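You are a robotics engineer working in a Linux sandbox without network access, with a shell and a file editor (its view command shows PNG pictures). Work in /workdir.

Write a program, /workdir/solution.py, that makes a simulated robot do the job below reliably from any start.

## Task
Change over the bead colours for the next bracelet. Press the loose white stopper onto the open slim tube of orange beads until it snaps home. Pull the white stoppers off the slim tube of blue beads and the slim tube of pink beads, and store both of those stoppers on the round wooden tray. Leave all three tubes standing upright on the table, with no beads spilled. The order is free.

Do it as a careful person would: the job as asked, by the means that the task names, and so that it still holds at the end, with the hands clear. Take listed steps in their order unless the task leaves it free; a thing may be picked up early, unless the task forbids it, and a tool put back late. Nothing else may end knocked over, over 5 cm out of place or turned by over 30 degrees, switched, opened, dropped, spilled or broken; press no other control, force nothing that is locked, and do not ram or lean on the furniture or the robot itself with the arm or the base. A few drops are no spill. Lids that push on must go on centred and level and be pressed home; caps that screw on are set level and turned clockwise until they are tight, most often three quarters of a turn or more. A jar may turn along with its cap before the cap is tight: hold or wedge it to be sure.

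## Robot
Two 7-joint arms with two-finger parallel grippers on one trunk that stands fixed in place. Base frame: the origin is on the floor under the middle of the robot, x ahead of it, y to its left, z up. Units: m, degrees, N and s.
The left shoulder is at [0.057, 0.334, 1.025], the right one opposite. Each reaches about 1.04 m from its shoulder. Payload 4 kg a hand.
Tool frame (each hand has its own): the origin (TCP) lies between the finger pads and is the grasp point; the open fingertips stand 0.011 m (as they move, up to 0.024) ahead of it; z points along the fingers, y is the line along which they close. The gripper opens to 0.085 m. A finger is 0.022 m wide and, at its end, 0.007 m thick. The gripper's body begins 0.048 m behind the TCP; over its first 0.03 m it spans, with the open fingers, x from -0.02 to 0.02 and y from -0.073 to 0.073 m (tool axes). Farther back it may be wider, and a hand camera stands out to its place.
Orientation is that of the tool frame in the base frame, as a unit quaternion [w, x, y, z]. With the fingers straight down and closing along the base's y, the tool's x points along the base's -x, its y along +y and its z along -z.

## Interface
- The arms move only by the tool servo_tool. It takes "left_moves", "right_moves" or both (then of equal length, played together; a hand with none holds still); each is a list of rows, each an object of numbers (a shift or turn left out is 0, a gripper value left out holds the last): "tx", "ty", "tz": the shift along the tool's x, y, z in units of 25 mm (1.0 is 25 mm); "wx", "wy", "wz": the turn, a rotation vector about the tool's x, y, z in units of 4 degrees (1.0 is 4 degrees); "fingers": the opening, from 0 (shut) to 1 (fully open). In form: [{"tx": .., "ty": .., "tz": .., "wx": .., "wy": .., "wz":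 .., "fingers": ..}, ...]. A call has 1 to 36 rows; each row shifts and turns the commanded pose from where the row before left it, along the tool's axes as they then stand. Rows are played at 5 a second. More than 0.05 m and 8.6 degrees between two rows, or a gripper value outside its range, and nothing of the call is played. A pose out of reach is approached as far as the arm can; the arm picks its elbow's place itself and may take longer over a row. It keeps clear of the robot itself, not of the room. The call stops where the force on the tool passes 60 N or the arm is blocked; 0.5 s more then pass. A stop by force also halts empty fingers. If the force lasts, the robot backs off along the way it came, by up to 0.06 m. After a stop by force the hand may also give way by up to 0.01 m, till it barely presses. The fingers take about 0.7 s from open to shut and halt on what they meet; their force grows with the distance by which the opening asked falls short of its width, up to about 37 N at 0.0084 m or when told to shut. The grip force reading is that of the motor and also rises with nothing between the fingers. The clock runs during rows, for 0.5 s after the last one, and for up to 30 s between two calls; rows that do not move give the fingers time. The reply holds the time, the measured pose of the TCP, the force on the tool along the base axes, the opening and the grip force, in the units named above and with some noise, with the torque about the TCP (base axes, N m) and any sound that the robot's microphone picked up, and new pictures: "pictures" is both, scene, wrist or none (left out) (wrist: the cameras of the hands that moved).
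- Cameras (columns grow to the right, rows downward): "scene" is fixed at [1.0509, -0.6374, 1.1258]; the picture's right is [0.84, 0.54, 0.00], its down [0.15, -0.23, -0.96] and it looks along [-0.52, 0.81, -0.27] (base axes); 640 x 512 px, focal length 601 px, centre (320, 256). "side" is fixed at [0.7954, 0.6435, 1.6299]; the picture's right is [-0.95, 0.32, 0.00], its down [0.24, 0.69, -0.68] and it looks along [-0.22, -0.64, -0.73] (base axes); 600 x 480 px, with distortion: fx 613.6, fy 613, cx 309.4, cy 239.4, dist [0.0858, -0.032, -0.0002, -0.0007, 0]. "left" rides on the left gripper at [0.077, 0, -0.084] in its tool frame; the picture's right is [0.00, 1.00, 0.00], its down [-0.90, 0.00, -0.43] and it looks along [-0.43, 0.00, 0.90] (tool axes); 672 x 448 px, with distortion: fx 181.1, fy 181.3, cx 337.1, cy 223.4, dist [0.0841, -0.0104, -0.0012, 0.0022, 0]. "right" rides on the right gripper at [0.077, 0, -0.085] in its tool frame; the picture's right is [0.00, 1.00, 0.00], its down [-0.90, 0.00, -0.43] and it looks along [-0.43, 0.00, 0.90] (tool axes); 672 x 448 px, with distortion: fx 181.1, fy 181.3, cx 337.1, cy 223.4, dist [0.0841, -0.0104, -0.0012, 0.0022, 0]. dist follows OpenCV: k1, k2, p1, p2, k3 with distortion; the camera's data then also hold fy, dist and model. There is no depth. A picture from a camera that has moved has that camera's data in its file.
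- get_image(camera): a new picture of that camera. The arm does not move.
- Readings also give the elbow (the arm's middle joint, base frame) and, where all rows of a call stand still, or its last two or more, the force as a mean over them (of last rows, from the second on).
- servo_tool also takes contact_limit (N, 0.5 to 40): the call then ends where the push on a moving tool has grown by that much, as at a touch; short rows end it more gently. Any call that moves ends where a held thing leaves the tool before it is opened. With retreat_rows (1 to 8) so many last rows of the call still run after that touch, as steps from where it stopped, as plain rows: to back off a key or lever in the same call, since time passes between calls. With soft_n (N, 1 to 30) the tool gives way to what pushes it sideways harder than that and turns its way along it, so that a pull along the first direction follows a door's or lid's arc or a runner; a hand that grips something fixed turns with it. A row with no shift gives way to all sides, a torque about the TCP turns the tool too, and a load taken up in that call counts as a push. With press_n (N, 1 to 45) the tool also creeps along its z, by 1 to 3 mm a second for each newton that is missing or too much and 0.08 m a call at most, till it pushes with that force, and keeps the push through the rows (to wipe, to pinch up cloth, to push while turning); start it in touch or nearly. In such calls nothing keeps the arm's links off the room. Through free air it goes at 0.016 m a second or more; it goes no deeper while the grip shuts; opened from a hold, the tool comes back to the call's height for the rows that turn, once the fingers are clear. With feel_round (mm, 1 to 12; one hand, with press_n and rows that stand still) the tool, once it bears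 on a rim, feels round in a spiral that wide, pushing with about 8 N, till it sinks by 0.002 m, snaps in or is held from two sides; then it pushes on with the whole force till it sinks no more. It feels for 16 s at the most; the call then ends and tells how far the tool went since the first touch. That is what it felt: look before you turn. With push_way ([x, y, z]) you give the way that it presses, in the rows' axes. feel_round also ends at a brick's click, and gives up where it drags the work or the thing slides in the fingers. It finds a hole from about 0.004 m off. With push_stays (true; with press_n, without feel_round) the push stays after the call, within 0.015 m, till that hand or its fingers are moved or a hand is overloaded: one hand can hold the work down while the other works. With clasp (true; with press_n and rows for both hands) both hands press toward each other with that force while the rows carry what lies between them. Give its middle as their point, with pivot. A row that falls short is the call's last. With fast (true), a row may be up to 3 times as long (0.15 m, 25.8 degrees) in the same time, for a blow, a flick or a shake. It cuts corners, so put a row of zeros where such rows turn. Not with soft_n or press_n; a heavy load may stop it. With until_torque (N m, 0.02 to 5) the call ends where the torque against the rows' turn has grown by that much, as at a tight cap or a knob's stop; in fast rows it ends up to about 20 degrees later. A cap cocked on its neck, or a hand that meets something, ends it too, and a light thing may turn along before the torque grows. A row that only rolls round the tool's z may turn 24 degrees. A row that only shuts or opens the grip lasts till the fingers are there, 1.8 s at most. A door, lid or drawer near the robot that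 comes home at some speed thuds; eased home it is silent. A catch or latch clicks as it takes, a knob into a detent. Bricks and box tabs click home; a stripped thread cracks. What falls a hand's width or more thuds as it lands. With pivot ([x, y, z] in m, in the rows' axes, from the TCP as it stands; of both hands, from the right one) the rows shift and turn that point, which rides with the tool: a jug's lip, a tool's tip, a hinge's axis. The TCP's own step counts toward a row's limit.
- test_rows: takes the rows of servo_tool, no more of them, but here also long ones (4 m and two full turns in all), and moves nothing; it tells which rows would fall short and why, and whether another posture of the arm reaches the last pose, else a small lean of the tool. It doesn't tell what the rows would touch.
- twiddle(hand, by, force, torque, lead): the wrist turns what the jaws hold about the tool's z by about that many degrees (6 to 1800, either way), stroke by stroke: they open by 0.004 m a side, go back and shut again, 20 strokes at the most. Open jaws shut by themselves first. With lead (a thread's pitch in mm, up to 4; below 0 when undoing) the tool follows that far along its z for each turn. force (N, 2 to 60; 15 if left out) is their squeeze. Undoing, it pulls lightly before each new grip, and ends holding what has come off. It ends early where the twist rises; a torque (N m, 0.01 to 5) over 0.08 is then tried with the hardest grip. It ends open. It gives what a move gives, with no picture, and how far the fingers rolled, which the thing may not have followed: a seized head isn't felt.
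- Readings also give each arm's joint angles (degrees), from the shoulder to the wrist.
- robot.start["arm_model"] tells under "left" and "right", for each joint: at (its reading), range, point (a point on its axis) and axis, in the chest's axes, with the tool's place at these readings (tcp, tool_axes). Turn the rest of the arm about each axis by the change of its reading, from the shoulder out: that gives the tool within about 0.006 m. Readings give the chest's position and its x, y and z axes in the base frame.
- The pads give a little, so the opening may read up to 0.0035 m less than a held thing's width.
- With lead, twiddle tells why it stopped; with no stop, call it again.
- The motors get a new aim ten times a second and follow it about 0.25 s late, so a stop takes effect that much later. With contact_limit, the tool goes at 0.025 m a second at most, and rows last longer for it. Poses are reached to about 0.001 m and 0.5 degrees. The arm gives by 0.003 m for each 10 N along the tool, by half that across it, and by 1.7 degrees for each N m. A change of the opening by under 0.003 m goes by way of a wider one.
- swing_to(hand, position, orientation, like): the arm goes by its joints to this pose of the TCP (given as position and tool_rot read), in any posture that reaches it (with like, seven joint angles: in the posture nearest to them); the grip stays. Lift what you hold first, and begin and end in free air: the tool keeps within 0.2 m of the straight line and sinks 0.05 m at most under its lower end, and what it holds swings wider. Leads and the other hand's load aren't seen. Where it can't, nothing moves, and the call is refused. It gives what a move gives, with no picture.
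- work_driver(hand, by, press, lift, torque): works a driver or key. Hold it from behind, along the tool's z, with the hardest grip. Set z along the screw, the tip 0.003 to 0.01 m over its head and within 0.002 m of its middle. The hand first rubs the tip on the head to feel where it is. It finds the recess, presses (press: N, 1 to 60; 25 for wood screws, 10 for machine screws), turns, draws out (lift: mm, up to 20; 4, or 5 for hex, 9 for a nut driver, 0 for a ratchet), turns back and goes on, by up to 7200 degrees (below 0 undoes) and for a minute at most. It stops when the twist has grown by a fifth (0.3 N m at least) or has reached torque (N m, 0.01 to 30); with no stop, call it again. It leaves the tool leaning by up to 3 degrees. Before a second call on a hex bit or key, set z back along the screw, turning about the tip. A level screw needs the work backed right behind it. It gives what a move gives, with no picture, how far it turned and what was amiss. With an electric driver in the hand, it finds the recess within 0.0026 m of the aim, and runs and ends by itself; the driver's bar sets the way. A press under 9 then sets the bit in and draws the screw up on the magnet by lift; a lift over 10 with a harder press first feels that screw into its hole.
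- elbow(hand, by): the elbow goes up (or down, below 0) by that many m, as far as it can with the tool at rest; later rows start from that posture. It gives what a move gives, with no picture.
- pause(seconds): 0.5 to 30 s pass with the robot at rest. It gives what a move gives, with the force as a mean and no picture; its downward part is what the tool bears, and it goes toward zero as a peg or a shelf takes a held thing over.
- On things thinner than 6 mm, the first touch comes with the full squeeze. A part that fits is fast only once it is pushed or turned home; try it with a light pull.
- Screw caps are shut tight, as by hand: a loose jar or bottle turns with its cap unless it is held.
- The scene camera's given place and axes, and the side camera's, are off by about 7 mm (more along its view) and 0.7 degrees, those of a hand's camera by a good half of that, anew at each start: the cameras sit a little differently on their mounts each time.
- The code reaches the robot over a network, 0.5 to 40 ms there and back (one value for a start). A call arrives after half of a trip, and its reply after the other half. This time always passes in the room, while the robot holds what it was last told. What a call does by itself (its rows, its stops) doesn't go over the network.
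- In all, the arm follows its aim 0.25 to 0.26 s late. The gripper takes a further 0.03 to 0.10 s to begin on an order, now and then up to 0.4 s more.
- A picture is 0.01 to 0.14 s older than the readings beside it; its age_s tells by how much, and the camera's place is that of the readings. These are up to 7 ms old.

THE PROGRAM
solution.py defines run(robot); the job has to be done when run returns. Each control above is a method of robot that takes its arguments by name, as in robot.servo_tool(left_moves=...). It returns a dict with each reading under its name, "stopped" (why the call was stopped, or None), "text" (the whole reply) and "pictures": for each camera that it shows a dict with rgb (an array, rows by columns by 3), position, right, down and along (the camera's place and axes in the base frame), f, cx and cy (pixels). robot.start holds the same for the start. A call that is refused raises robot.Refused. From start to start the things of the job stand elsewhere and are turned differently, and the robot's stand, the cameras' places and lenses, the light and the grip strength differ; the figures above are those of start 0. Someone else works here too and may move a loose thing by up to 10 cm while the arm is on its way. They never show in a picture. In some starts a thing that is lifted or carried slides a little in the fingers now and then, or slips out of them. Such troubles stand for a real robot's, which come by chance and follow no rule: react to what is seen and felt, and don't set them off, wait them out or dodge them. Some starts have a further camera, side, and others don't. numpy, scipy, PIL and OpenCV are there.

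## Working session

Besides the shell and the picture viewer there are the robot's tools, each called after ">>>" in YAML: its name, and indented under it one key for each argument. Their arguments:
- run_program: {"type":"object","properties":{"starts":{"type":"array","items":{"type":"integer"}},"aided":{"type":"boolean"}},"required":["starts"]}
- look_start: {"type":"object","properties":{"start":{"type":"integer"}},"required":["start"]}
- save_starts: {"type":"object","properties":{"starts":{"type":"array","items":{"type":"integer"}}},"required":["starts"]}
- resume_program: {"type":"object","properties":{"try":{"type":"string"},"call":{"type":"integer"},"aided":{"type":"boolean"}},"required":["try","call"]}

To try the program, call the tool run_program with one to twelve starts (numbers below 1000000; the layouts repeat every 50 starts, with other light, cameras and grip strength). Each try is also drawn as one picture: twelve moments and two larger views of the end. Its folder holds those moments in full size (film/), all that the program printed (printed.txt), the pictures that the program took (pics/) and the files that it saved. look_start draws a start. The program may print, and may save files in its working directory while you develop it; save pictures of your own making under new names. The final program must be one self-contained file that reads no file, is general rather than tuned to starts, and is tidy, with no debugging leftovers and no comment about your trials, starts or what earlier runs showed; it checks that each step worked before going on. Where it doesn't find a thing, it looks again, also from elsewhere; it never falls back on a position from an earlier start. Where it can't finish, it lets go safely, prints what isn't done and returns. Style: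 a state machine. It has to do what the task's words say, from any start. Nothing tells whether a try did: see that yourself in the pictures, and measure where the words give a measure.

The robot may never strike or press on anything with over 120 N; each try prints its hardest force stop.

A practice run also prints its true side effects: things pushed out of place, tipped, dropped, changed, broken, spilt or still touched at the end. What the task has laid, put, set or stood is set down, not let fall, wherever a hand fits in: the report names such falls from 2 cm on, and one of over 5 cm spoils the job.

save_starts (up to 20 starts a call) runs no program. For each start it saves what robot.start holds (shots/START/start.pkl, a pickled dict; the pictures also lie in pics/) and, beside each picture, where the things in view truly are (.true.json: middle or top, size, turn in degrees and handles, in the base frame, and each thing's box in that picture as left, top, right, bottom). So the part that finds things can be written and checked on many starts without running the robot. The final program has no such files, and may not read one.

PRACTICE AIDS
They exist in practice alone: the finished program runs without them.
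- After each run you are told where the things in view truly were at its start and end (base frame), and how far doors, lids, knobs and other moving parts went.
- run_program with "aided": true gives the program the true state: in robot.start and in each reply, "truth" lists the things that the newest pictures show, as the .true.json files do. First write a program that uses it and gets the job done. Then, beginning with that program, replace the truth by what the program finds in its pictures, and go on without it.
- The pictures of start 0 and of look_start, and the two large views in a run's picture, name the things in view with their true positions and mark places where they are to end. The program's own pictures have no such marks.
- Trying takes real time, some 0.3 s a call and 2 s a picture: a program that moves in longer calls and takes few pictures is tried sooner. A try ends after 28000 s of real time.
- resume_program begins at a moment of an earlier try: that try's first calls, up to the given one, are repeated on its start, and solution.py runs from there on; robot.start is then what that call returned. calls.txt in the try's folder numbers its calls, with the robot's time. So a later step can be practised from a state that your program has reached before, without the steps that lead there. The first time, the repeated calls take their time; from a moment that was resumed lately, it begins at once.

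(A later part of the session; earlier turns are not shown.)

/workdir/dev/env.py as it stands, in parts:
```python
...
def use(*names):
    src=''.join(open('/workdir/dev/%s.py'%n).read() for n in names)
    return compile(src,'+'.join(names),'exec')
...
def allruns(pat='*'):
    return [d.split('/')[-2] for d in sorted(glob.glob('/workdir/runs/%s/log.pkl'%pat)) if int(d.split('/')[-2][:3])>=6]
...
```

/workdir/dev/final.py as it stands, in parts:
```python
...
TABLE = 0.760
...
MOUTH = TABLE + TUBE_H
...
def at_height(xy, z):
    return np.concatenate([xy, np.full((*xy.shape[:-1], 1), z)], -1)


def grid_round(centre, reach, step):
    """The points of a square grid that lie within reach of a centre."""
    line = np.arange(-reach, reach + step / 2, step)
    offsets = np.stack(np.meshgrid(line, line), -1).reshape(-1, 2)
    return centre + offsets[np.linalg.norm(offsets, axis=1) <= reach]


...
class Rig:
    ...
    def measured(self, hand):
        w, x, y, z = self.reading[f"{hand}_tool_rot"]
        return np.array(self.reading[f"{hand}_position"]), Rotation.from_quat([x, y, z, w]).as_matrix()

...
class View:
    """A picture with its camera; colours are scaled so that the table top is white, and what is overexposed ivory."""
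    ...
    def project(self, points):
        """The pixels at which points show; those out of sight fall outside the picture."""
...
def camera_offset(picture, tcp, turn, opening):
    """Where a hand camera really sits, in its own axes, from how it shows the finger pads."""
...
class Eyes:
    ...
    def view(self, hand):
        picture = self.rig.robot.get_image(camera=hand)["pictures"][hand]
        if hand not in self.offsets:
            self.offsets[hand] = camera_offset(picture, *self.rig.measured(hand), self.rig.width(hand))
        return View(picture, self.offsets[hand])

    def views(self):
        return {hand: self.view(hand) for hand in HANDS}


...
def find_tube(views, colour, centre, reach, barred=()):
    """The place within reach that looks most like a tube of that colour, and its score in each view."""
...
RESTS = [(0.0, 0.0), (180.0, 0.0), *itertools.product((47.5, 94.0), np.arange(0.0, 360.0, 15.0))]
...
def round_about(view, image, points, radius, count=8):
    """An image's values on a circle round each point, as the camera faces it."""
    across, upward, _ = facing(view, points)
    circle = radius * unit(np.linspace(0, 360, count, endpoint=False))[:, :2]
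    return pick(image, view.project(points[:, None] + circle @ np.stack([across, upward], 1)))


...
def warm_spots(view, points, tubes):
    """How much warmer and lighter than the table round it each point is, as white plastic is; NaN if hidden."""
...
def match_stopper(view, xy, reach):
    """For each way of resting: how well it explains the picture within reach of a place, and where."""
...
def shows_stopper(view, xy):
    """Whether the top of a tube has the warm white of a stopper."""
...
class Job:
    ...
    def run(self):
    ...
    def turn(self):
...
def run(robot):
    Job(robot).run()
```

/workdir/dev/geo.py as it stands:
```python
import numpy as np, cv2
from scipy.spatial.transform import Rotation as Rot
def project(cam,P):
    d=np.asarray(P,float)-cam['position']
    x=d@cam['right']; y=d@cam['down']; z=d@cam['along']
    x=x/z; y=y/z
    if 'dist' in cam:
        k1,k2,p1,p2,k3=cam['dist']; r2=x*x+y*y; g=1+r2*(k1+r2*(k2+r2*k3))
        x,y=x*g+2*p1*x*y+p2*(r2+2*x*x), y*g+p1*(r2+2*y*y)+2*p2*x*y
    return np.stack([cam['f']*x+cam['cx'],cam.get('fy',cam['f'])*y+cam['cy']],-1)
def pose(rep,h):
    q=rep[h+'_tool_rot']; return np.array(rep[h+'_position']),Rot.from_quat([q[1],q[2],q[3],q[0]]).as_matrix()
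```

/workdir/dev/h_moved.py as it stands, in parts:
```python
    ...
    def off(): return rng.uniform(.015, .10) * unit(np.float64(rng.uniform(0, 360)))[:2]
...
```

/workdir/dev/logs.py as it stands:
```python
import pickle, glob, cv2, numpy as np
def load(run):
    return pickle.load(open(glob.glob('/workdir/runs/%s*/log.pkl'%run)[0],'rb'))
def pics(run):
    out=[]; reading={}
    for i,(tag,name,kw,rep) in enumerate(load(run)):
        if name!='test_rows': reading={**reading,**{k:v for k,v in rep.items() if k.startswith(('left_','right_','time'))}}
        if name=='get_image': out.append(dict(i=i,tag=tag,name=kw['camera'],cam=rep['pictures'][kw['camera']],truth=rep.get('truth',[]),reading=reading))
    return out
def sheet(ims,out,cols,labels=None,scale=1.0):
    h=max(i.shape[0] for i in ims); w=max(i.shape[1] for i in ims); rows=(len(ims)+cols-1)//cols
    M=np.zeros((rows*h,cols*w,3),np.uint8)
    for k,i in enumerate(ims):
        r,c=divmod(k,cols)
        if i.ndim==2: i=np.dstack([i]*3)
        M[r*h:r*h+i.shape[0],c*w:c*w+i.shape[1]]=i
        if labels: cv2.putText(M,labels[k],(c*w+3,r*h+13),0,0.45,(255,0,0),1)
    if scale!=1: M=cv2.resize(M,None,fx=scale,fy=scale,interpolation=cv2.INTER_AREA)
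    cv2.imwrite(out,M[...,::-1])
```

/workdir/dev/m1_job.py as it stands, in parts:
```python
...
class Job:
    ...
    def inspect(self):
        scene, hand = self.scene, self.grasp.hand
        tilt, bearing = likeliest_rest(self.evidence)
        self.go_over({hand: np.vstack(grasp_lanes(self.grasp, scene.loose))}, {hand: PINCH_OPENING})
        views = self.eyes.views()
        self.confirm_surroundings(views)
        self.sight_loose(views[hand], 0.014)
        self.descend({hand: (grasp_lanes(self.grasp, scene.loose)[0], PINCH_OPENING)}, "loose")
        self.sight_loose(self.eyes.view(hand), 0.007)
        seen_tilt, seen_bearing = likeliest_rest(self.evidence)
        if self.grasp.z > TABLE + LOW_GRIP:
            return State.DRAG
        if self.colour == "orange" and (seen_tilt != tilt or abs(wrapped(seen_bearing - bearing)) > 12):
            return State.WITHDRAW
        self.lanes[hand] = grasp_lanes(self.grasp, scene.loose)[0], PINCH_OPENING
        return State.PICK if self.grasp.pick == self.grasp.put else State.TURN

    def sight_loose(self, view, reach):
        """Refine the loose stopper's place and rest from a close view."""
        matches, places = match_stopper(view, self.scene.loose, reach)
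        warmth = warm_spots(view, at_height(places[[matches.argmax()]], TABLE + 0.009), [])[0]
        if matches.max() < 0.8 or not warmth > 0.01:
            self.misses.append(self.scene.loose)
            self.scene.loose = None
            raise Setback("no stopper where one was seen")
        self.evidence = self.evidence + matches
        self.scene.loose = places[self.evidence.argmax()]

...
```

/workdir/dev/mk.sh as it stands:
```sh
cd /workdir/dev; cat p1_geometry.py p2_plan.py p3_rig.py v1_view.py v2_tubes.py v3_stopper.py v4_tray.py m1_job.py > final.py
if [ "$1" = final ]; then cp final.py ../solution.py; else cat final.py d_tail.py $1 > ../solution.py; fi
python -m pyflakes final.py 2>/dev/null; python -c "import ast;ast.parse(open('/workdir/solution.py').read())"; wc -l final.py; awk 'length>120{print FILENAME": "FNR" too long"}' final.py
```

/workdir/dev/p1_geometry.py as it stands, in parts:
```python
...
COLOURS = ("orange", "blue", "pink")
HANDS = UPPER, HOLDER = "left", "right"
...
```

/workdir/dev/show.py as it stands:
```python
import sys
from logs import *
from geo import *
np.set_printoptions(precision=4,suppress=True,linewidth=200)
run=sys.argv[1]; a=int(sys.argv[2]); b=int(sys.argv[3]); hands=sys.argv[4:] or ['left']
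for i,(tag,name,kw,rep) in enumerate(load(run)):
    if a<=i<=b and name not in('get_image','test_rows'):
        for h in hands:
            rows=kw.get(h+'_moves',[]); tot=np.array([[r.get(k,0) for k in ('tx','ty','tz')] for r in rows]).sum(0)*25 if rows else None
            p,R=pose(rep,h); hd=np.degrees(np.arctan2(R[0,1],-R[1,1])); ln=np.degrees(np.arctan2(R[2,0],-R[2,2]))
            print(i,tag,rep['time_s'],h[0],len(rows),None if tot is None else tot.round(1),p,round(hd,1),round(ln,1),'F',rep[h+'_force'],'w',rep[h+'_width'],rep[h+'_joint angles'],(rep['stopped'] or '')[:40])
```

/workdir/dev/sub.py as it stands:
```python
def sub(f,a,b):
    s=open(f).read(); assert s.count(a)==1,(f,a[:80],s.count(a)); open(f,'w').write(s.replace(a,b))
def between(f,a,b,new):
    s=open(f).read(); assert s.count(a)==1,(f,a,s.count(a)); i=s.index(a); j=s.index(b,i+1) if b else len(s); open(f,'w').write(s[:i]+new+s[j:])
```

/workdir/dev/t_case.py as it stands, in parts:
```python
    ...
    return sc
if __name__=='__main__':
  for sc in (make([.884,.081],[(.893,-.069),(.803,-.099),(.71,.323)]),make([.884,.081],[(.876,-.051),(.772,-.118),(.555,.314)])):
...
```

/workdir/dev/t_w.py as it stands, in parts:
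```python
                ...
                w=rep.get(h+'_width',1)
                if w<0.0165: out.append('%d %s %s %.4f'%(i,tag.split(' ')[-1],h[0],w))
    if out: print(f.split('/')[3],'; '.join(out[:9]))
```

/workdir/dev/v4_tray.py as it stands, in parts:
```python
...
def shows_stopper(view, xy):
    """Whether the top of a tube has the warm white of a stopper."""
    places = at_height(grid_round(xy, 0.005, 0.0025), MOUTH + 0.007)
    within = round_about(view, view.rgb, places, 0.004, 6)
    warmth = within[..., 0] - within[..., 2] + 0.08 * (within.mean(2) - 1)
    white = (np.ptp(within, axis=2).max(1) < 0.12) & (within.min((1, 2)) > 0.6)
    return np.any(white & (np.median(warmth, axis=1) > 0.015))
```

```bash
cd /workdir; for s in 112 104; do echo "=== $s"; grep -v "survey ->\|recover ->" runs/025_start$s/notes.txt | cut -c1-150 | sed -n '8,62p'; done; cat runs/025_start110/printed.txt | cut -c1-150
```

```text
=== 112
32 37.6 inspect -> PICK [ 0.5706 -0.1206] rest 0 0 margin 0.49 (cpu 0.8)
36 43.4 pick -> WITHDRAW Grip(hand='left', lean=(55.0), width=0.0202, level=True, head=([-0.0063,  0.    ,  0.0185])) (cpu 0.0)
37 45.1 choose -> HOLD Stance(hold=((70.0), 70.0), pinch=((-60.0), (55.0))) (cpu 0.0)
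61 72.5 find -> CHOOSE  (cpu 3.6)
70 85.2 fetch -> WITHDRAW  (cpu 1.0)
80    96.7 ['stopped in row 1 (left hand): the held thing left the tool; the commanded pose i']
80   !! lay_down stopped in row 1 (left hand): the held thing left the tool; the commanded pose is now the measured one
93 106.3 find -> CHOOSE [0.526 0.036] rest 0 0 margin 0.16 (cpu 3.1)
93 106.3 choose -> INSPECT Grasp(hand='left', heading=(-50.0), pick=55.0, put=55.0, z=0.762) (cpu 0.1)
100 115.2 inspect -> PICK [0.527  0.0348] rest 0 0 margin 0.43 (cpu 0.8)
104 121.9 pick -> WITHDRAW Grip(hand='left', lean=(55.0), width=0.0199, level=True, head=([-0.0074, -0.    ,  0.0175])) (cpu 0.0)
105 123.6 choose -> HOLD Stance(hold=((70.0), 70.0), pinch=((-60.0), (55.0))) (cpu 0.0)
116 135.2 hold -> PRESS [ 0.5794 -0.1887] w 0.0189 (cpu 0.2)
119    139.8 ['the left tool went since the first touch: [0.0002, -0.0006, -0.0047]', 'heard: snap', 'stopped in row 6 (left hand): it sank and bears 
121 142.4 press -> WITHDRAW  (cpu 0.0)
128 150.9 scout -> CHOOSE  (cpu 1.6)
128 150.9 choose -> HOLD Stance(hold=((50.0), 70.0), pinch=((-60.0), 55.0)) (cpu 0.0)
138 163.7 hold -> PULL [0.6526 0.1027] w 0.0186 (cpu 0.2)
142    169.6 ['heard: pop']
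143 170.5 pull -> WITHDRAW Grip(hand='left', lean=(55.0), width=0.0201, level=True, head=([-0.0029,  0.    ,  0.0163])) (cpu 0.0)
161 196.9 store -> CHOOSE  (cpu 0.4)
164 198.0 scout -> CHOOSE  (cpu 1.1)
164 198.0 choose -> SHIFT Shift(colour='pink', hand='left', hold=((-40.0), 62.0), goal=([0.7499, 0.2244])) (cpu 1.8)
175    213.6 ['stopped in row 4 (left hand): the force on the tool changed by as much as was as']
178 218.4 shift -> SURVEY  (cpu 0.3)
187 226.1 scout -> CHOOSE  (cpu 1.0)
187 226.1 choose -> HOLD Stance(hold=((10.0), 70.0), pinch=((-90.0), 45.0)) (cpu 0.0)
187 HOOK tube [0.0168 0.0695]
192   !! hold the pink tube may have been moved
201 240.7 scout -> CHOOSE  (cpu 1.0)
201 240.7 choose -> HOLD Stance(hold=((10.0), 70.0), pinch=((-90.0), 45.0)) (cpu 0.0)
213 256.2 hold -> PULL [0.7498 0.2258] w 0.0189 (cpu 0.2)
218    263.1 ['heard: pop']
219 264.6 pull -> WITHDRAW Grip(hand='left', lean=(45.0), width=0.0205, level=True, head=([-0.0058, -0.    ,  0.0163])) (cpu 0.0)
222 HOOK tray [ 0.0023 -0.0269]
230   !! store the tray is not where it was
238 288.3 scout -> CHOOSE  (cpu 1.0)
245    295.0 ['stopped in row 6 (left hand): the held thing left the tool; the commanded pose i']
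245   !! store stopped in row 6 (left hand): the held thing left the tool; the commanded pose is now the measured one
260 312.9 find -> CHOOSE  (cpu 2.9)
271 322.8 check -> DONE  (cpu 1.0)
=== 104
32 40.6 inspect -> PICK [ 0.6702 -0.0707] rest 0 0 margin 1.33 (cpu 0.7)
37 47.1 pick -> WITHDRAW Grip(hand='left', lean=(55.0), width=0.02, level=True, head=([-0.0031,  0.    ,  0.0201])) (cpu 0.0)
39 49.5 choose -> HOLD Stance(hold=((80.0), 70.0), pinch=((-50.0), (55.0))) (cpu 0.0)
65 79.5 find -> CHOOSE  (cpu 3.1)
73   !! fetch the fingers found no stopper
89 109.5 find -> CHOOSE  (cpu 3.7)
99 119.3 fetch -> WITHDRAW  (cpu 0.5)
111    133.3 ['stopped in row 4 (left hand): the force on the tool changed by as much as was as']
112 134.6 lay_down -> WITHDRAW  (cpu 0.2)
119 143.9 find -> CHOOSE [0.622 0.033] rest 94 0 margin 0.32 (cpu 3.1)
119 143.9 choose -> INSPECT Grasp(hand='left', heading=(0.9005920812040245), pick=-15.0, put=60.0, z=0.762) (cpu 0.1)
126 152.6 inspect -> WITHDRAW [0.6236 0.0323] rest 94 60 margin 1.16 (cpu 0.8)
127 154.7 choose -> INSPECT Grasp(hand='right', heading=(50.323179900139365), pick=8.0, put=55.0, z=0.762) (cpu 0.1)
134 163.1 inspect -> TURN [0.6241 0.0338] rest 94 60 margin 2.65 (cpu 0.7)
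141    176.1 ['stopped in row 11 (right hand): the force on the tool changed by as much as was ']
143 179.2 turn -> WITHDRAW  (cpu 0.0)
149 183.7 find -> CHOOSE [0.622 0.033] rest 47 83 margin 0.52 (cpu 2.6)
149 183.7 choose -> INSPECT Grasp(hand='right', heading=(93.5314447684396), pick=8.0, put=55.0, z=0.762) (cpu 0.1)
157 192.2 inspect -> TURN [0.6206 0.0321] rest 47 75 margin 1.51 (cpu 0.7)
166 208.3 turn -> WITHDRAW  (cpu 0.0)
172 213.0 find -> CHOOSE [0.625 0.033] rest 0 0 margin 0.24 (cpu 3.3)
172 213.0 choose -> INSPECT Grasp(hand='left', heading=(-20.0), pick=55.0, put=55.0, z=0.762) (cpu 0.1)
180 223.3 inspect -> PICK [0.6216 0.0322] rest 0 0 margin 0.38 (cpu 0.8)
185 230.6 pick -> WITHDRAW Grip(hand='left', lean=(55.0), width=0.0203, level=True, head=([-0.0058, -0.    ,  0.0178])) (cpu 0.0)
186 232.3 choose -> HOLD Stance(hold=((80.0), 70.0), pinch=((-50.0), (55.0))) (cpu 0.0)
197 244.3 hold -> PRESS [ 0.7634 -0.0696] w 0.0185 (cpu 0.3)
200    258.3 ['the left tool went since the first touch: [0.0019, 0.0006, -0.0023]', 'heard: snap', 'stopped in row 6 (left hand): it sank and bears a
202 260.9 press -> WITHDRAW  (cpu 0.0)
210 272.5 scout -> CHOOSE  (cpu 1.2)
210 272.5 choose -> HOLD Stance(hold=((70.0), 70.0), pinch=((-60.0), 55.0)) (cpu 0.0)
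221 286.1 hold -> PULL [0.6483 0.1293] w 0.0182 (cpu 0.2)
225    292.0 ['heard: pop']
226 292.9 pull -> WITHDRAW Grip(hand='left', lean=(55.0), width=0.0202, level=True, head=([-0.0018, -0.    ,  0.0148])) (cpu 0.0)
249 323.9 store -> CHOOSE  (cpu 0.4)
252 325.0 scout -> CHOOSE  (cpu 0.7)
252 325.0 choose -> HOLD Stance(hold=((30.0), 70.0), pinch=((-80.0), 55.0)) (cpu 0.0)
252 HOOK tube [-0.0057  0.047 ]
257   !! hold the pink tube may have been moved
266 340.3 scout -> CHOOSE  (cpu 0.7)
266 340.3 choose -> HOLD Stance(hold=((30.0), 70.0), pinch=((-80.0), 55.0)) (cpu 0.0)
278 355.7 hold -> PULL [0.7277 0.3264] w 0.0184 (cpu 0.2)
283    362.7 ['heard: pop']
284 363.6 pull -> WITHDRAW Grip(hand='left', lean=(55.0), width=0.0204, level=True, head=([-0.0033, -0.    ,  0.0159])) (cpu 0.0)
288 HOOK tray [-0.0187 -0.0198]
296   !! store the tray is not where it was
306 388.9 scout -> CHOOSE  (cpu 0.6)
322 407.3 store -> CHOOSE  (cpu 0.3)
332 416.3 check -> DONE  (cpu 0.9)
loose [ 0.0086 -0.0625]
INSPECT: no stopper where one was seen
HOLD: test drop
INSPECT: no stopper where one was seen
tube orange [-0.0396 -0.0136]
HOLD: the orange tube may have been moved
HOLD: stopped in row 7 (left hand): the held thing left the tool; the commanded pose is now the measured one
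LAY_DOWN: stopped in row 9 (left hand): the held thing left the tool; the commanded pose is now the measured one
tray blue [-0.0378 -0.0167]
STORE: the tray has been moved
The job is done.
425.5 wake survey find recover survey find inspect pick recover survey find recover survey find fetch lay_down find inspect turn find inspect pick rec
```

```bash
cd /workdir/dev; export OMP_NUM_THREADS=1; python show.py 025_start110 172 196 left | cut -c1-130; cat > t_f4.py <<'E'
import sys,pickle,numpy as np,cv2
from logs import *
from final import *
def tiles_for(run,idx,xy,half=.035):
    P=pics(run); offs={}; out=[]
    for p in P:
        h=p['name']; r=p['reading']
        if h not in offs:
            w,x,y,z=r[h+'_tool_rot']; offs[h]=camera_offset(p['cam'],np.array(r[h+'_position']),Rotation.from_quat([x,y,z,w]).as_matrix(),r[h+'_width'])
        if p['i'] in idx:
            v=View(p['cam'],offs[h]); c=v.project(np.append(xy,TABLE+.008)); n=int(half*181/np.linalg.norm(v.position-np.append(xy,TABLE))*1.3)
            im=cv2.getRectSubPix(p['cam']['rgb'],(2*n,2*n),tuple(map(float,c))); im=cv2.resize(im,(260,260),interpolation=cv2.INTER_CUBIC)
            m,pl=match_stopper(v,np.array(xy),.007); wm=warm_spots(v,at_height(pl[[m.argmax()]],TABLE+.009),[])[0]
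            cv2.putText(im,'%s %d %s m%.2f w%.3f'%(run[-3:],p['i'],h[0],m.max(),wm),(3,15),0,.5,(255,0,0),1); out.append(im)
            print(run,p['i'],h,m.max().round(2),RESTS[m.argmax()],pl[m.argmax()].round(4),wm)
    return out
if __name__=='__main__':
    print([(p['i'],p['name'][0],p['tag']) for p in pics('025_start105') if 95<p['i']<136 and 'inspect' in p['tag']])
    print([(p['i'],p['name'][0],p['tag']) for p in pics('025_start116') if 79<p['i']<146 and 'inspect' in p['tag']])
E
python t_f4.py
```

```text
173 orange pick 219.4 l 1 [-0.3  0.6 -0.4] [0.5851 0.1858 0.81  ] -50.3 55.2 F [0.8, 0.0, 0.4] w 0.0379 [-44.9, 69.0, -55.9, 120.6
174 orange pick 221.3 l 7 [-20.5   0.   14.3] [0.5856 0.1861 0.7856] -50.4 55.3 F [0.5, 0.1, 0.8] w 0.0379 [-44.3, 72.5, -54.2, 11
175 orange pick 223.0 l 3 [0 0 0] [0.5855 0.1861 0.7856] -50.4 55.3 F [-0.1, -0.1, 0.6] w 0.0202 [-44.3, 72.5, -54.2, 119.9, 10.9,
176 orange pick 224.3 l 4 [ 20.5   0.  -14.3] [0.5865 0.1864 0.8107] -50.2 55.2 F [-0.7, -0.5, -0.7] w 0.0202 [-44.8, 68.8, -55.8,
177 orange withdraw 226.1 l 6 [106.7   0.  -74.7] [0.5864 0.1873 0.9403] -50.1 55.1 F [1.2, 0.1, -1.0] w 0.0202 [-50.3, 51.2, -66.
179 orange hold 231.0 l 22 [266.1  45.1 380.1] [ 0.8503 -0.1993  0.9426] -50.1 55.2 F [0.7, 0.0, 0.2] w 0.0191 [24.9, 72.5, -16.5,
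180 orange hold 231.8 l 0 None [ 0.8506 -0.1991  0.9439] -50.1 55.2 F [0.0, -0.1, -0.8] w 0.0191 [24.9, 72.4, -16.6, 24.9, -12.4, 
183 orange hold 234.2 l 8 [-48.4  -1.2  34.1] [ 0.8515 -0.1959  0.8819] -50.1 55.2 F [-0.9, 0.9, 0.4] w 0.0191 [23.6, 76.0, -19.5,
184 orange hold 234.9 l 1 [0.1 2.7 2.1] [ 0.8502 -0.1992  0.882 ] -50.1 54.8 F [0.4, 0.2, 0.0] w 0.0191 [24.2, 76.1, -18.6, 28.3, 
186 orange hold 235.7 l 1 [-0.   1.2 -0.1] [ 0.8496 -0.2004  0.8816] -50.2 54.8 F [0.6, -0.3, 0.0] w 0.0191 [24.4, 76.0, -18.5, 28
187 orange hold 237.2 l 0 None [ 0.8493 -0.2006  0.8827] -50.1 54.8 F [0.9, -0.9, -0.6] w 0.0191 [24.4, 76.0, -18.5, 28.3, -12.9, 
188 orange hold 239.0 l 0 None [ 0.8493 -0.2005  0.8827] -50.1 54.8 F [0.3, -0.2, 0.0] w 0.0191 [24.4, 76.0, -18.5, 28.3, -12.9, 2
189 orange withdraw 240.7 l 0 None [ 0.8493 -0.2005  0.8827] -50.1 54.8 F [0.3, -0.6, 0.6] w 0.0191 [24.4, 76.0, -18.5, 28.3, -12.
190 orange withdraw 242.2 l 0 None [ 0.8493 -0.2005  0.8826] -50.1 54.8 F [0.1, 0.9, 0.2] w 0.0191 [24.4, 76.0, -18.5, 28.3, -12.9
191 orange withdraw 244.1 l 7 [ 48.5   0.  -34. ] [ 0.8489 -0.2009  0.9413] -50.1 55.0 F [0.3, -1.1, 0.2] w 0.0191 [25.2, 72.4, -1
192 orange withdraw 244.8 l 0 None [ 0.849  -0.2008  0.9415] -50.1 55.0 F [0.5, -0.3, -0.4] w 0.0191 [25.2, 72.3, -16.2, 25.4, -12
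194 orange lay_down 247.2 l 18 [-207.8   60.5 -296.8] [ 0.7314 -0.1015  0.9435] -49.9 55.3 F [1.1, -0.3, 1.8] w 0.0001 [7.8, 52.1,
195 orange recover 248.5 l 3 [0 0 0] [ 0.7313 -0.1009  0.9422] -49.8 55.1 F [0.2, -0.3, -0.1] w 0.0382 [7.8, 52.3, -32.8, 79.2, -1
[(98, 'l', 'orange inspect'), (99, 'r', 'orange inspect'), (102, 'r', 'orange inspect'), (115, 'l', 'orange inspect'), (116, 'r', 'orange inspect'), (119, 'r', 'orange inspect'), (131, 'l', 'orange inspect'), (132, 'r', 'orange inspect'), (134, 'r', 'orange inspect')]
[(81, 'l', 'orange inspect'), (82, 'r', 'orange inspect'), (84, 'l', 'orange inspect'), (96, 'l', 'orange inspect'), (97, 'r', 'orange inspect'), (99, 'r', 'orange inspect'), (141, 'l', 'orange inspect'), (142, 'r', 'orange inspect'), (144, 'l', 'orange inspect')]
```

```bash
cd /workdir/dev; export OMP_NUM_THREADS=1; python - <<'E'
from t_f4 import *
T=tiles_for('025_start105',[99,102,116,119,132,134],[.616,.075])+tiles_for('025_start116',[81,84,97,99,141,144],[.6195,.029])
sheet(T,'m1.png',6)
E
```

```text
025_start105 99 right 1.72 (94.0, np.float64(45.0)) [0.6114 0.075 ] 0.047435403
025_start105 102 right 0.7 (47.5, np.float64(75.0)) [0.6116 0.0751] 0.025855705
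025_start105 116 right 1.67 (94.0, np.float64(45.0)) [0.6102 0.0755] 0.044043846
025_start105 119 right 0.7 (94.0, np.float64(45.0)) [0.6108 0.0744] 0.019510664
025_start105 132 right 1.73 (94.0, np.float64(45.0)) [0.6111 0.0764] 0.042288765
025_start105 134 right 0.72 (94.0, np.float64(45.0)) [0.6119 0.0749] 0.02073934
025_start116 81 left 1.14 (180.0, 0.0) [0.6226 0.0302] 0.04428653
025_start116 84 left 1.11 (180.0, 0.0) [0.6221 0.0305] 0.0
025_start116 97 right 1.47 (180.0, 0.0) [0.6202 0.0289] 0.04494953
025_start116 99 right 0.7 (180.0, 0.0) [0.6208 0.0309] 0.03422437
025_start116 141 left 1.63 (180.0, 0.0) [0.6209 0.0311] 0.05733855
025_start116 144 left 1.19 (180.0, 0.0) [0.62   0.0307] 0.034499727
```

View /workdir/dev/m1.png

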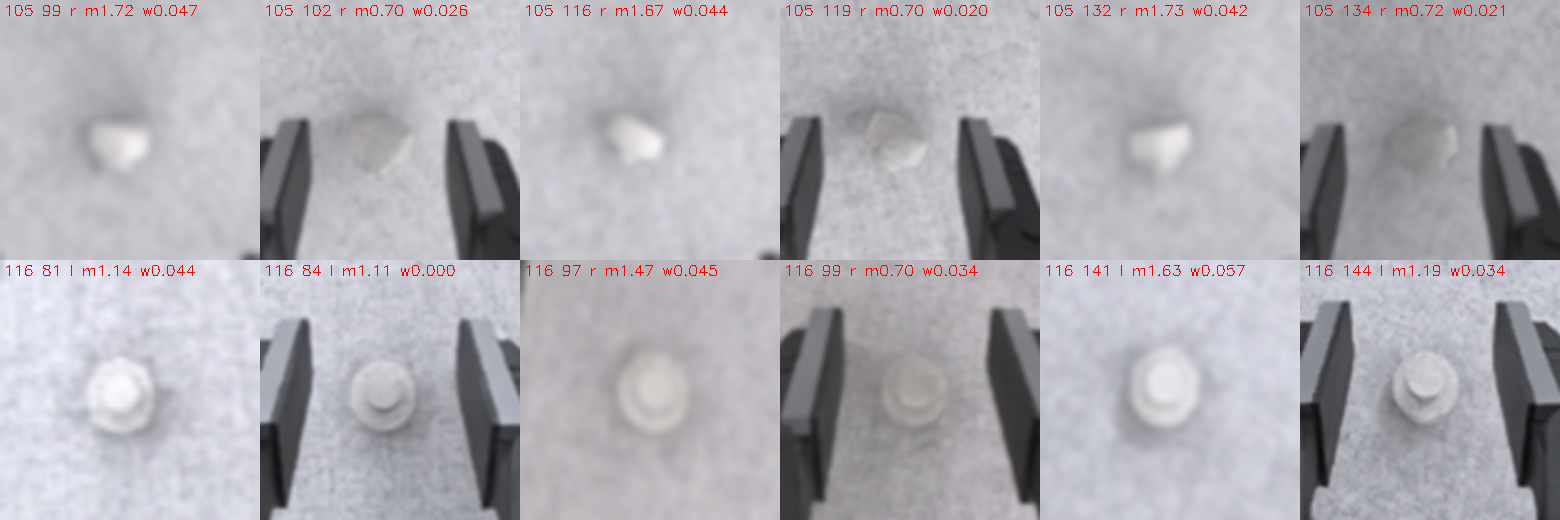

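```bash
cd /workdir/dev; export OMP_NUM_THREADS=1; cat > t_close.py <<'E'
import glob,re,pickle,sys
from logs import *
from final import *
res=[]
for d in sorted(glob.glob('/workdir/runs/0[12][0-9]_*')):
    run=d.split('/')[-1]
    if int(run[:3])<17 or run[:3] in('018','020','021','022'): continue
    try: P=pics(run+'/../'+run)
    except Exception as e: continue
    notes=open(d+'/notes.txt').read().split('\n')
    ok={int(m[1]):np.array([float(m[2]),float(m[3])]) for l in notes if (m:=re.match(r'(\d+) [\d.]+ inspect -> \w+ \[\s*([-\d.]+)\s+([-\d.]+)',l))}
    offs={}
    for k,p in enumerate(P):
        h=p['name']; r=p['reading']
        if h not in offs:
            w,x,y,z=r[h+'_tool_rot']; offs[h]=camera_offset(p['cam'],np.array(r[h+'_position']),Rotation.from_quat([x,y,z,w]).as_matrix(),r[h+'_width'])
        if p['i']+1 in ok:
            xy=ok[p['i']+1]; hov=[q for q in P[k-2:k] if q['name']==h][0]; row=[]
            for q in (hov,p):
                v=View(q['cam'],offs[h]); m,pl=match_stopper(v,xy,.005); row+=[m.max(),warm_spots(v,at_height(pl[[m.argmax()]],TABLE+.009),[])[0]]
            ahead=v.turn[:2,2]/np.linalg.norm(v.turn[:2,2]); w,x,y,z=r[h+'_tool_rot']; R=Rotation.from_quat([x,y,z,w]).as_matrix(); ahead=np.array([R[1,1],-R[0,1]])*-1
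            m,pl=match_stopper(v,xy+.034*ahead,.007); row.append(m.max())
            res.append(row); print(run,p['i'],np.round(row,3),flush=True)
pickle.dump(res,open('/tmp/close.pkl','wb'))
E
timeout 570 python t_close.py > /tmp/close.txt; python - <<'E'
import re,numpy as np
L=open('/tmp/close.txt').read().strip().split('\n'); A=np.array([[float(x) for x in l.split('[')[1].strip(']').split()] for l in L])
np.set_printoptions(precision=3,suppress=True)
print(len(A),L[-1]); print(np.nanpercentile(A,[0,2,5,25,50,75,95,100],axis=0))
E
```

```text
96 025_start116 215 [2.508 0.044 1.916 0.037 0.208]
[[1.125 0.035 0.846 0.017 0.113]
 [1.366 0.038 0.884 0.021 0.14 ]
 [1.48  0.04  1.116 0.026 0.146]
 [1.926 0.045 1.572 0.036 0.179]
 [2.143 0.049 1.752 0.039 0.209]
 [2.32  0.052 1.889 0.042 0.248]
 [2.511 0.057 2.09  0.046 0.297]
 [2.755 0.06  2.258 0.051 0.358]]
```

```bash
cd /workdir/dev; export OMP_NUM_THREADS=1; python - <<'E'
from sub import *
between('m1_job.py','    def sight_loose(','            self.misses.append(self.scene.loose)','''    def sight_loose(self, view, close):
        """Refine the loose stopper's place and rest. From close by it lies in the hand's shadow and looks duller."""
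        matches, places = match_stopper(view, self.scene.loose, 0.007 if close else 0.014)
        warm = close or warm_spots(view, at_height(places[[matches.argmax()]], TABLE + 0.009), [])[0] > 0.01
        if matches.max() < (0.5 if close else 0.8) or not warm:
''')
sub('m1_job.py','self.sight_loose(views[hand], 0.014)','self.sight_loose(views[hand], close=False)')
sub('m1_job.py','self.sight_loose(self.eyes.view(hand), 0.007)','self.sight_loose(self.eyes.view(hand), close=True)')
E
bash mk.sh h_moved.py; cat t_cap.py; python - <<'E'
from logs import *
print([(p['i'],p['name'][0],p['tag']) for p in pics('025_start116') if 100<p['i']<126])
E
```

```text
1675 final.py
from env import *
exec(use('p1_geometry','v1_view','v2_tubes','v3_stopper','v4_tray'))
from collections import defaultdict
R=defaultdict(list)
for run in allruns():
    P=views(run,globals())
    for p in P:
        if p['name'] not in HANDS: continue
        t=p['tag'].split()
        if t[-1]=='survey':
            for c in COLOURS: R['survey',c!='orange'].append((cap_strength(p['view'],p['tubes'][c])*1000,run[4:],p['name'],c))
        elif t[0] in COLOURS and p['name']=='right' and t[1] in('hover','near','held','capped','up','pulled'):
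            c=t[0]; on=(t[1] in('capped','up'))if c=='orange' else t[1] in('hover','near','held')
            R[t[1],on].append((cap_strength(p['view'],p['tubes'][c])*1000,run[4:],p['name'],c))
for k in sorted(R):
    v=np.array([x[0] for x in R[k]]); print(k,len(v),np.percentile(v,[0,5,25,50,75,95,100]).round(0))
[(103, 'l', 'orange survey'), (104, 'r', 'orange survey'), (107, 'l', 'orange find'), (108, 'r', 'orange find'), (111, 'l', 'orange find'), (114, 'r', 'orange find'), (117, 'l', 'orange hold'), (118, 'r', 'orange hold'), (120, 'r', 'orange hold')]
```

```bash
cd /workdir/dev; export OMP_NUM_THREADS=1; cat > t_cap2.py <<'E'
import glob,re,pickle,sys
from logs import *
from final import *
import final
data=[]
for d in sorted(glob.glob('/workdir/runs/0[12][0-9]_*')):
    run=d.split('/')[-1]
    if int(run[:3])<16 or run[:3] in('018','020','021','022'): continue
    try: P=pics(run+'/../'+run)
    except Exception as e: continue
    notes=open(d+'/notes.txt').read().split('\n')
    sv=[(int(m[1]),np.array([float(m[2]),float(m[3])])) for l in notes if (m:=re.match(r"(\d+) [\d.]+ survey .*'o': \(\[\s*([-\d.]+)\s*,\s*([-\d.]+)",l))]
    snap=min([int(l.split()[0]) for l in notes if 'snap' in l],default=10**6)
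    offs={}
    for k,p in enumerate(P):
        h=p['name']; r=p['reading']
        if h not in offs:
            w,x,y,z=r[h+'_tool_rot']; offs[h]=camera_offset(p['cam'],np.array(r[h+'_position']),Rotation.from_quat([x,y,z,w]).as_matrix(),r[h+'_width'])
        past=[s for s in sv if s[0]<=p['i']]
        if not past: continue
        xy=past[-1][1]
        if p['tag']=='end check':
            xy=past[-1][1]
        pos=np.array(r[h+'_position']); dist=np.linalg.norm(pos[:2]-xy)
        w,x,y,z=r[h+'_tool_rot']; R=Rotation.from_quat([x,y,z,w]).as_matrix(); lean=np.degrees(np.arctan2(R[2,0],-R[2,2]))
        if abs(pos[2]-.94)<.006 and abs(dist-.098)<.03 and lean>60 and p['tag'].split()[0] in('orange','end'):
            v=View(p['cam'],offs[h]); t,s=find_tube([v],'orange',xy,.02)
            if t is None: continue
            data.append(dict(run=run,i=p['i'],tag=p['tag'],h=h,cam=p['cam'],off=offs[h],xy=xy,seen=t,on=p['i']>snap)); print(run,p['i'],p['tag'],p['i']>snap,shows_stopper(v,xy),flush=True)
pickle.dump(data,open('/tmp/cap.pkl','wb'))
E
timeout 570 python t_cap2.py > /tmp/cap.txt; awk '{print $4,$5,$6}' /tmp/cap.txt | sort | uniq -c; grep -E "False True|True False" /tmp/cap.txt
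```

```text
     49 check True True
     13 find False False
      1 find False True
     52 hold False False
      1 hold False True
      1 lay_down False False
      1 shift False False
      1 shift False True
017_start60 81 orange hold False True
019_start26 21 orange shift False True
025_start116 114 orange find False True
```

```bash
cd /workdir/dev; export OMP_NUM_THREADS=1; cat > t_cap3.py <<'E'
import pickle
from logs import *
from final import *
D=pickle.load(open('/tmp/cap.pkl','rb'))
def meas(view,xy,reach=.005):
    places = at_height(grid_round(xy, reach, 0.0025), MOUTH + 0.007)
    within = round_about(view, view.rgb, places, 0.004, 6)
    warmth = within[..., 0] - within[..., 2] + 0.08 * (within.mean(2) - 1)
    white = (np.ptp(within, axis=2).max(1) < 0.12) & (within.min((1, 2)) > 0.6)
    return np.max(np.where(white,np.median(warmth, axis=1),-.05))
T=[]
for d in D:
    d['v']=View(d['cam'],d['off']); d['m']=meas(d['v'],d['xy'])
on=sorted([d for d in D if d['on']],key=lambda d:d['m']); off=sorted([d for d in D if not d['on']],key=lambda d:-d['m'])
print(np.round([d['m'] for d in on],3)); print(np.round([d['m'] for d in off],3))
for d in on[:6]+off[:6]:
    c=d['v'].project(np.append(d['xy'],MOUTH+.007)); im=cv2.resize(cv2.getRectSubPix(d['cam']['rgb'],(70,70),tuple(map(float,c))),(260,260),interpolation=cv2.INTER_CUBIC)
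    cv2.circle(im,(130,130),2,(255,0,0),-1); cv2.putText(im,'%s %d %s %.3f'%(d['run'][-7:],d['i'],d['on'],d['m']),(3,15),0,.5,(255,0,0),1); T.append(im)
sheet(T,'m1.png',6)
E
python t_cap3.py
```

```text
[0.032 0.035 0.037 0.042 0.042 0.042 0.043 0.044 0.044 0.046 0.047 0.047
 0.047 0.047 0.048 0.048 0.049 0.049 0.049 0.049 0.05  0.05  0.05  0.05
 0.05  0.05  0.051 0.051 0.052 0.052 0.053 0.053 0.054 0.055 0.056 0.056
 0.056 0.056 0.057 0.058 0.058 0.058 0.058 0.059 0.061 0.061 0.062 0.063
 0.073]
[ 0.073  0.016  0.015  0.014  0.01   0.009  0.009  0.009  0.008  0.008
  0.008  0.007  0.007  0.007  0.007  0.007  0.006  0.006  0.005  0.005
  0.005  0.005  0.004  0.003  0.002  0.002  0.002  0.001  0.001  0.
  0.    -0.    -0.001 -0.001 -0.001 -0.001 -0.002 -0.002 -0.003 -0.004
 -0.004 -0.005 -0.006 -0.006 -0.006 -0.006 -0.006 -0.007 -0.007 -0.007
 -0.008 -0.009 -0.009 -0.009 -0.009 -0.009 -0.01  -0.01  -0.01  -0.01
 -0.01  -0.011 -0.011 -0.012 -0.012 -0.013 -0.013 -0.013 -0.017 -0.05 ]
```

View /workdir/dev/m1.png

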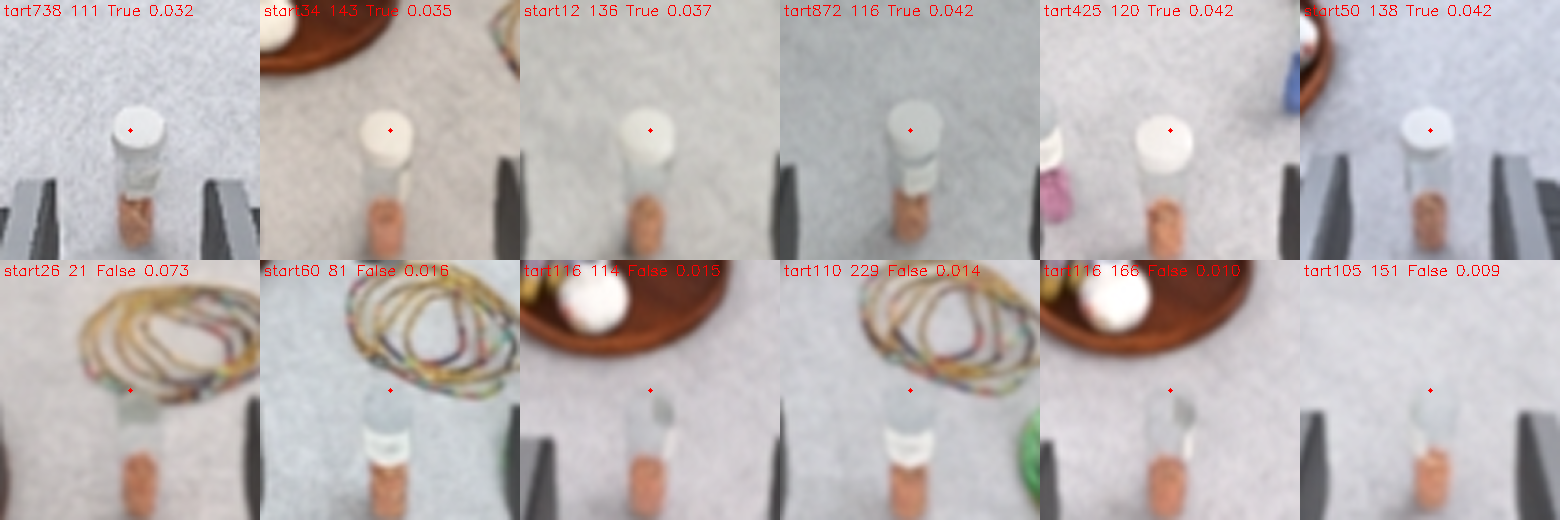

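```bash
cd /workdir/dev; export OMP_NUM_THREADS=1; cat > t_cap3.py <<'E'
import pickle
from logs import *
from final import *
D=pickle.load(open('/tmp/cap.pkl','rb'))
def meas(view,xy,mode):
    places = at_height(grid_round(xy, .005, 0.0025), MOUTH + 0.007)
    within = round_about(view, view.rgb, places, 0.004, 6)
    warmth = within[..., 0] - within[..., 2] + 0.08 * (within.mean(2) - 1)
    white = (np.ptp(within, axis=2).max(1) < 0.12) & (within.min((1, 2)) > 0.6)
    if mode==0: return np.max(np.where(white,warmth.min(1),-.05))
    if mode==1: return np.max(np.where(white&(np.ptp(within.mean(2),axis=1)<.08),np.median(warmth,axis=1),-.05))
    if mode==2: return np.max(np.where(white&(np.ptp(warmth,axis=1)<.03),np.median(warmth,axis=1),-.05))
for d in D: d['v']=View(d['cam'],d['off'])
for mode in range(3):
    print(np.round(sorted([meas(d['v'],d['xy'],mode) for d in D if d['on']])[:6],3), np.round(sorted([meas(d['v'],d['xy'],mode) for d in D if not d['on']])[-6:],3))
E
python t_cap3.py
```

```text
[0.028 0.029 0.029 0.036 0.037 0.039] [-0.005 -0.005 -0.004 -0.002 -0.002  0.008]
[0.032 0.034 0.035 0.04  0.042 0.042] [0.008 0.009 0.009 0.009 0.01  0.015]
[0.032 0.035 0.037 0.042 0.042 0.042] [0.008 0.009 0.009 0.009 0.009 0.009]
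```

```bash
cd /workdir/dev; export OMP_NUM_THREADS=1; cat env.py | head -50; cat > t_cap4.py <<'E'
from env import *
exec(use('p1_geometry','v1_view','v2_tubes','v3_stopper','v4_tray'))
from collections import defaultdict
def meas(view,xy):
    places = at_height(grid_round(xy, .005, 0.0025), MOUTH + 0.007)
    within = round_about(view, view.rgb, places, 0.004, 6)
    warmth = within[..., 0] - within[..., 2] + 0.08 * (within.mean(2) - 1)
    white = (np.ptp(within, axis=2).max(1) < 0.12) & (within.min((1, 2)) > 0.6)
    return [np.max(np.where(white,np.median(warmth,axis=1),-.05)),np.max(np.where(white,warmth.min(1),-.05))]
R=defaultdict(list)
for run in allruns():
    P=views(run,globals())
    for p in P:
        if p['name'] not in HANDS: continue
        t=p['tag'].split()
        if t[0] in COLOURS and p['name']=='right' and t[1] in('held','capped','up','pulled'):
            c=t[0]; on=(t[1] in('capped','up'))if c=='orange' else t[1] in('hover','near','held')
            R[t[1],on].append(meas(p['view'],p['tubes'][c]))
for k in sorted(R):
    print(k,len(R[k]),(1000*np.percentile(R[k],[0,5,25,50,75,95,100],axis=0).T).round(0).tolist())
E
timeout 500 python t_cap4.py
```

```text
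from logs import *
from geo import pose as toolpose
import time, json, sys
PIX=0.0; PAD_IN=0.0015; PAD_OUT=0.0075
def use(*names):
    src=''.join(open('/workdir/dev/%s.py'%n).read() for n in names)
    return compile(src,'+'.join(names),'exec')
np.set_printoptions(precision=1,suppress=True,linewidth=200)
def allruns(pat='*'):
    return [d.split('/')[-2] for d in sorted(glob.glob('/workdir/runs/%s/log.pkl'%pat)) if int(d.split('/')[-2][:3])>=6]
LAY=json.load(open('/workdir/dev/layouts.json'))
_cache={}
def views(run,G):
    """pictures of a run with calibrated View objects and the true tube places"""
    import os
    P=pics(run); off={}
    for p in P:
        if p['name'] in ('left','right') and p['name'] not in off:
            t,R=toolpose(p['reading'],p['name']); off[p['name']]=G['camera_offset'](p['cam'],t,R,p['reading'][p['name']+'_width'])
    lay=LAY[str(int(run.split('start')[1])%50)]; tubes={c:np.array(lay['tubes'][c[0]]) for c in G['COLOURS']}; tray=np.array(lay['tray'][:2])
    for p in P:
        p['view']=G['View'](p['cam'],off.get(p['name'],np.zeros(3)))
        for t in p['truth']:
            if t['name']=='seed bead tube':
                c=min(tubes,key=lambda c:np.linalg.norm(tubes[c]-t['centre'][:2])); tubes={**tubes,c:np.array(t['centre'][:2])}
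            if t['name']=='round wooden tray': tray=np.array(t['centre'][:2])
        p['tubes']=tubes; p['tray']=tray; p['run']=run
        p['stoppers']=[(np.array(t['centre']),t['tilt']) for t in p['truth'] if t['name']=='bead tube stopper']
    return P
def crop(view,P,half,S,img=None):
    u=view.project(np.array(P,float)); x0,y0=int(round(u[0]))-half,int(round(u[1]))-half
    img=(view.rgb*190).clip(0,255).astype(np.uint8) if img is None else img
    M=np.float32([[S,0,-(x0-.5)*S-.5],[0,S,-(y0-.5)*S-.5]])
    im=cv2.warpAffine(img,M,(2*half*S,2*half*S),flags=cv2.INTER_CUBIC)
    def mark(pts,col=(255,0,0),r=1):
        for q in view.project(np.array(pts,float)).reshape(-1,2): cv2.circle(im,tuple(int(round(v)) for v in M@[q[0],q[1],1]),r,col,-1)
    return im,mark
('capped', True) 7 [[-50.0, -26.0, 37.0, 42.0, 43.0, 44.0, 44.0], [-50.0, -38.0, 14.0, 36.0, 37.0, 38.0, 38.0]]
('held', False) 8 [[-50.0, -34.0, -2.0, 2.0, 4.0, 6.0, 6.0], [-50.0, -43.0, -24.0, -21.0, -18.0, -12.0, -10.0]]
('held', True) 9 [[23.0, 27.0, 36.0, 41.0, 46.0, 49.0, 50.0], [17.0, 21.0, 29.0, 35.0, 39.0, 41.0, 41.0]]
('pulled', False) 9 [[-50.0, -34.0, -6.0, -4.0, 0.0, 4.0, 5.0], [-50.0, -40.0, -23.0, -21.0, -20.0, -17.0, -15.0]]
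('up', False) 9 [[-50.0, -37.0, -16.0, -11.0, -8.0, -5.0, -5.0], [-50.0, -41.0, -27.0, -23.0, -20.0, -18.0, -16.0]]
('up', True) 5 [[39.0, 40.0, 48.0, 52.0, 57.0, 58.0, 59.0], [37.0, 38.0, 43.0, 49.0, 52.0, 53.0, 54.0]]
```

```bash
cd /workdir/dev; export OMP_NUM_THREADS=1; python - <<'E'
from sub import *
sub('v4_tray.py','(np.median(warmth, axis=1) > 0.015)','(warmth.min(1) > 0.013)')
from logs import *
P=pics('025_start110'); T=[];L=[]
for p in P:
    if 170<p['i']<200 and p['name']=='left' or p['i'] in (182,185):
        T.append(p['cam']['rgb'][130:400,200:480]); L.append('%d %s %s'%(p['i'],p['name'],p['tag']))
for p in P[-12:]:
    if p['name']=='left': T.append(p['cam']['rgb'][100:370,200:480]); L.append('%d %s %s'%(p['i'],p['name'],p['tag']))
sheet(T,'m1.png',5,L)
E
grep -v "survey ->\|recover ->" ../runs/025_start110/notes.txt | cut -c1-150 | sed -n '62,100p'; python show.py 025_start110 176 181 right | cut -c1-130
```

```text
257 327.1 hold -> PULL [ 0.6725 -0.0368] w 0.0178 (cpu 0.2)
261    333.5 ['heard: pop']
262 334.9 pull -> WITHDRAW Grip(hand='left', lean=(55.0), width=0.0207, level=True, head=([-0.0028, -0.    ,  0.0165])) (cpu 0.0)
265 HOOK tray [-0.0378 -0.0167]
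269   !! store the tray has been moved
276 350.9 scout -> CHOOSE  (cpu 1.3)
284    362.1 ['stopped in row 11 (left hand): the force on the tool changed by as much as was a']
291 369.7 store -> CHOOSE  (cpu 0.3)
294 370.7 scout -> CHOOSE  (cpu 0.8)
294 370.7 choose -> HOLD Stance(hold=((50.0), 70.0), pinch=((-60.0), 55.0)) (cpu 0.0)
303 383.5 hold -> PULL [0.6888 0.1739] w 0.0188 (cpu 0.2)
307    388.9 ['heard: pop']
309 391.8 pull -> WITHDRAW Grip(hand='left', lean=(55.0), width=0.0205, level=True, head=([-0.0024, -0.    ,  0.0179])) (cpu 0.0)
328 416.2 store -> CHOOSE  (cpu 0.4)
338 425.5 check -> DONE  (cpu 0.9)
176 orange pick 224.3 r 0 None [ 0.4603 -0.4509  0.9905] 30.1 41.6 F [0.2, -0.1, 0.0] w 0.0461 [-100.9, 45.7, -90.8, 119.7, 26.5, 
177 orange withdraw 226.1 r 0 None [ 0.4603 -0.4509  0.9905] 30.0 41.7 F [0.3, 0.0, 0.3] w 0.0461 [-100.9, 45.7, -90.8, 119.7, 26.
179 orange hold 231.0 r 22 [165.1 125.2 313.2] [ 0.805  -0.296   0.9428] 59.7 69.6 F [-0.3, 0.5, 0.3] w 0.0461 [-43.7, 89.6, -91.9
180 orange hold 231.8 r 1 [-2.   1.4  2.7] [ 0.808  -0.2953  0.9396] 60.2 70.2 F [-0.4, 0.3, -0.4] w 0.0459 [-43.0, 90.4, -92.5, 5
```

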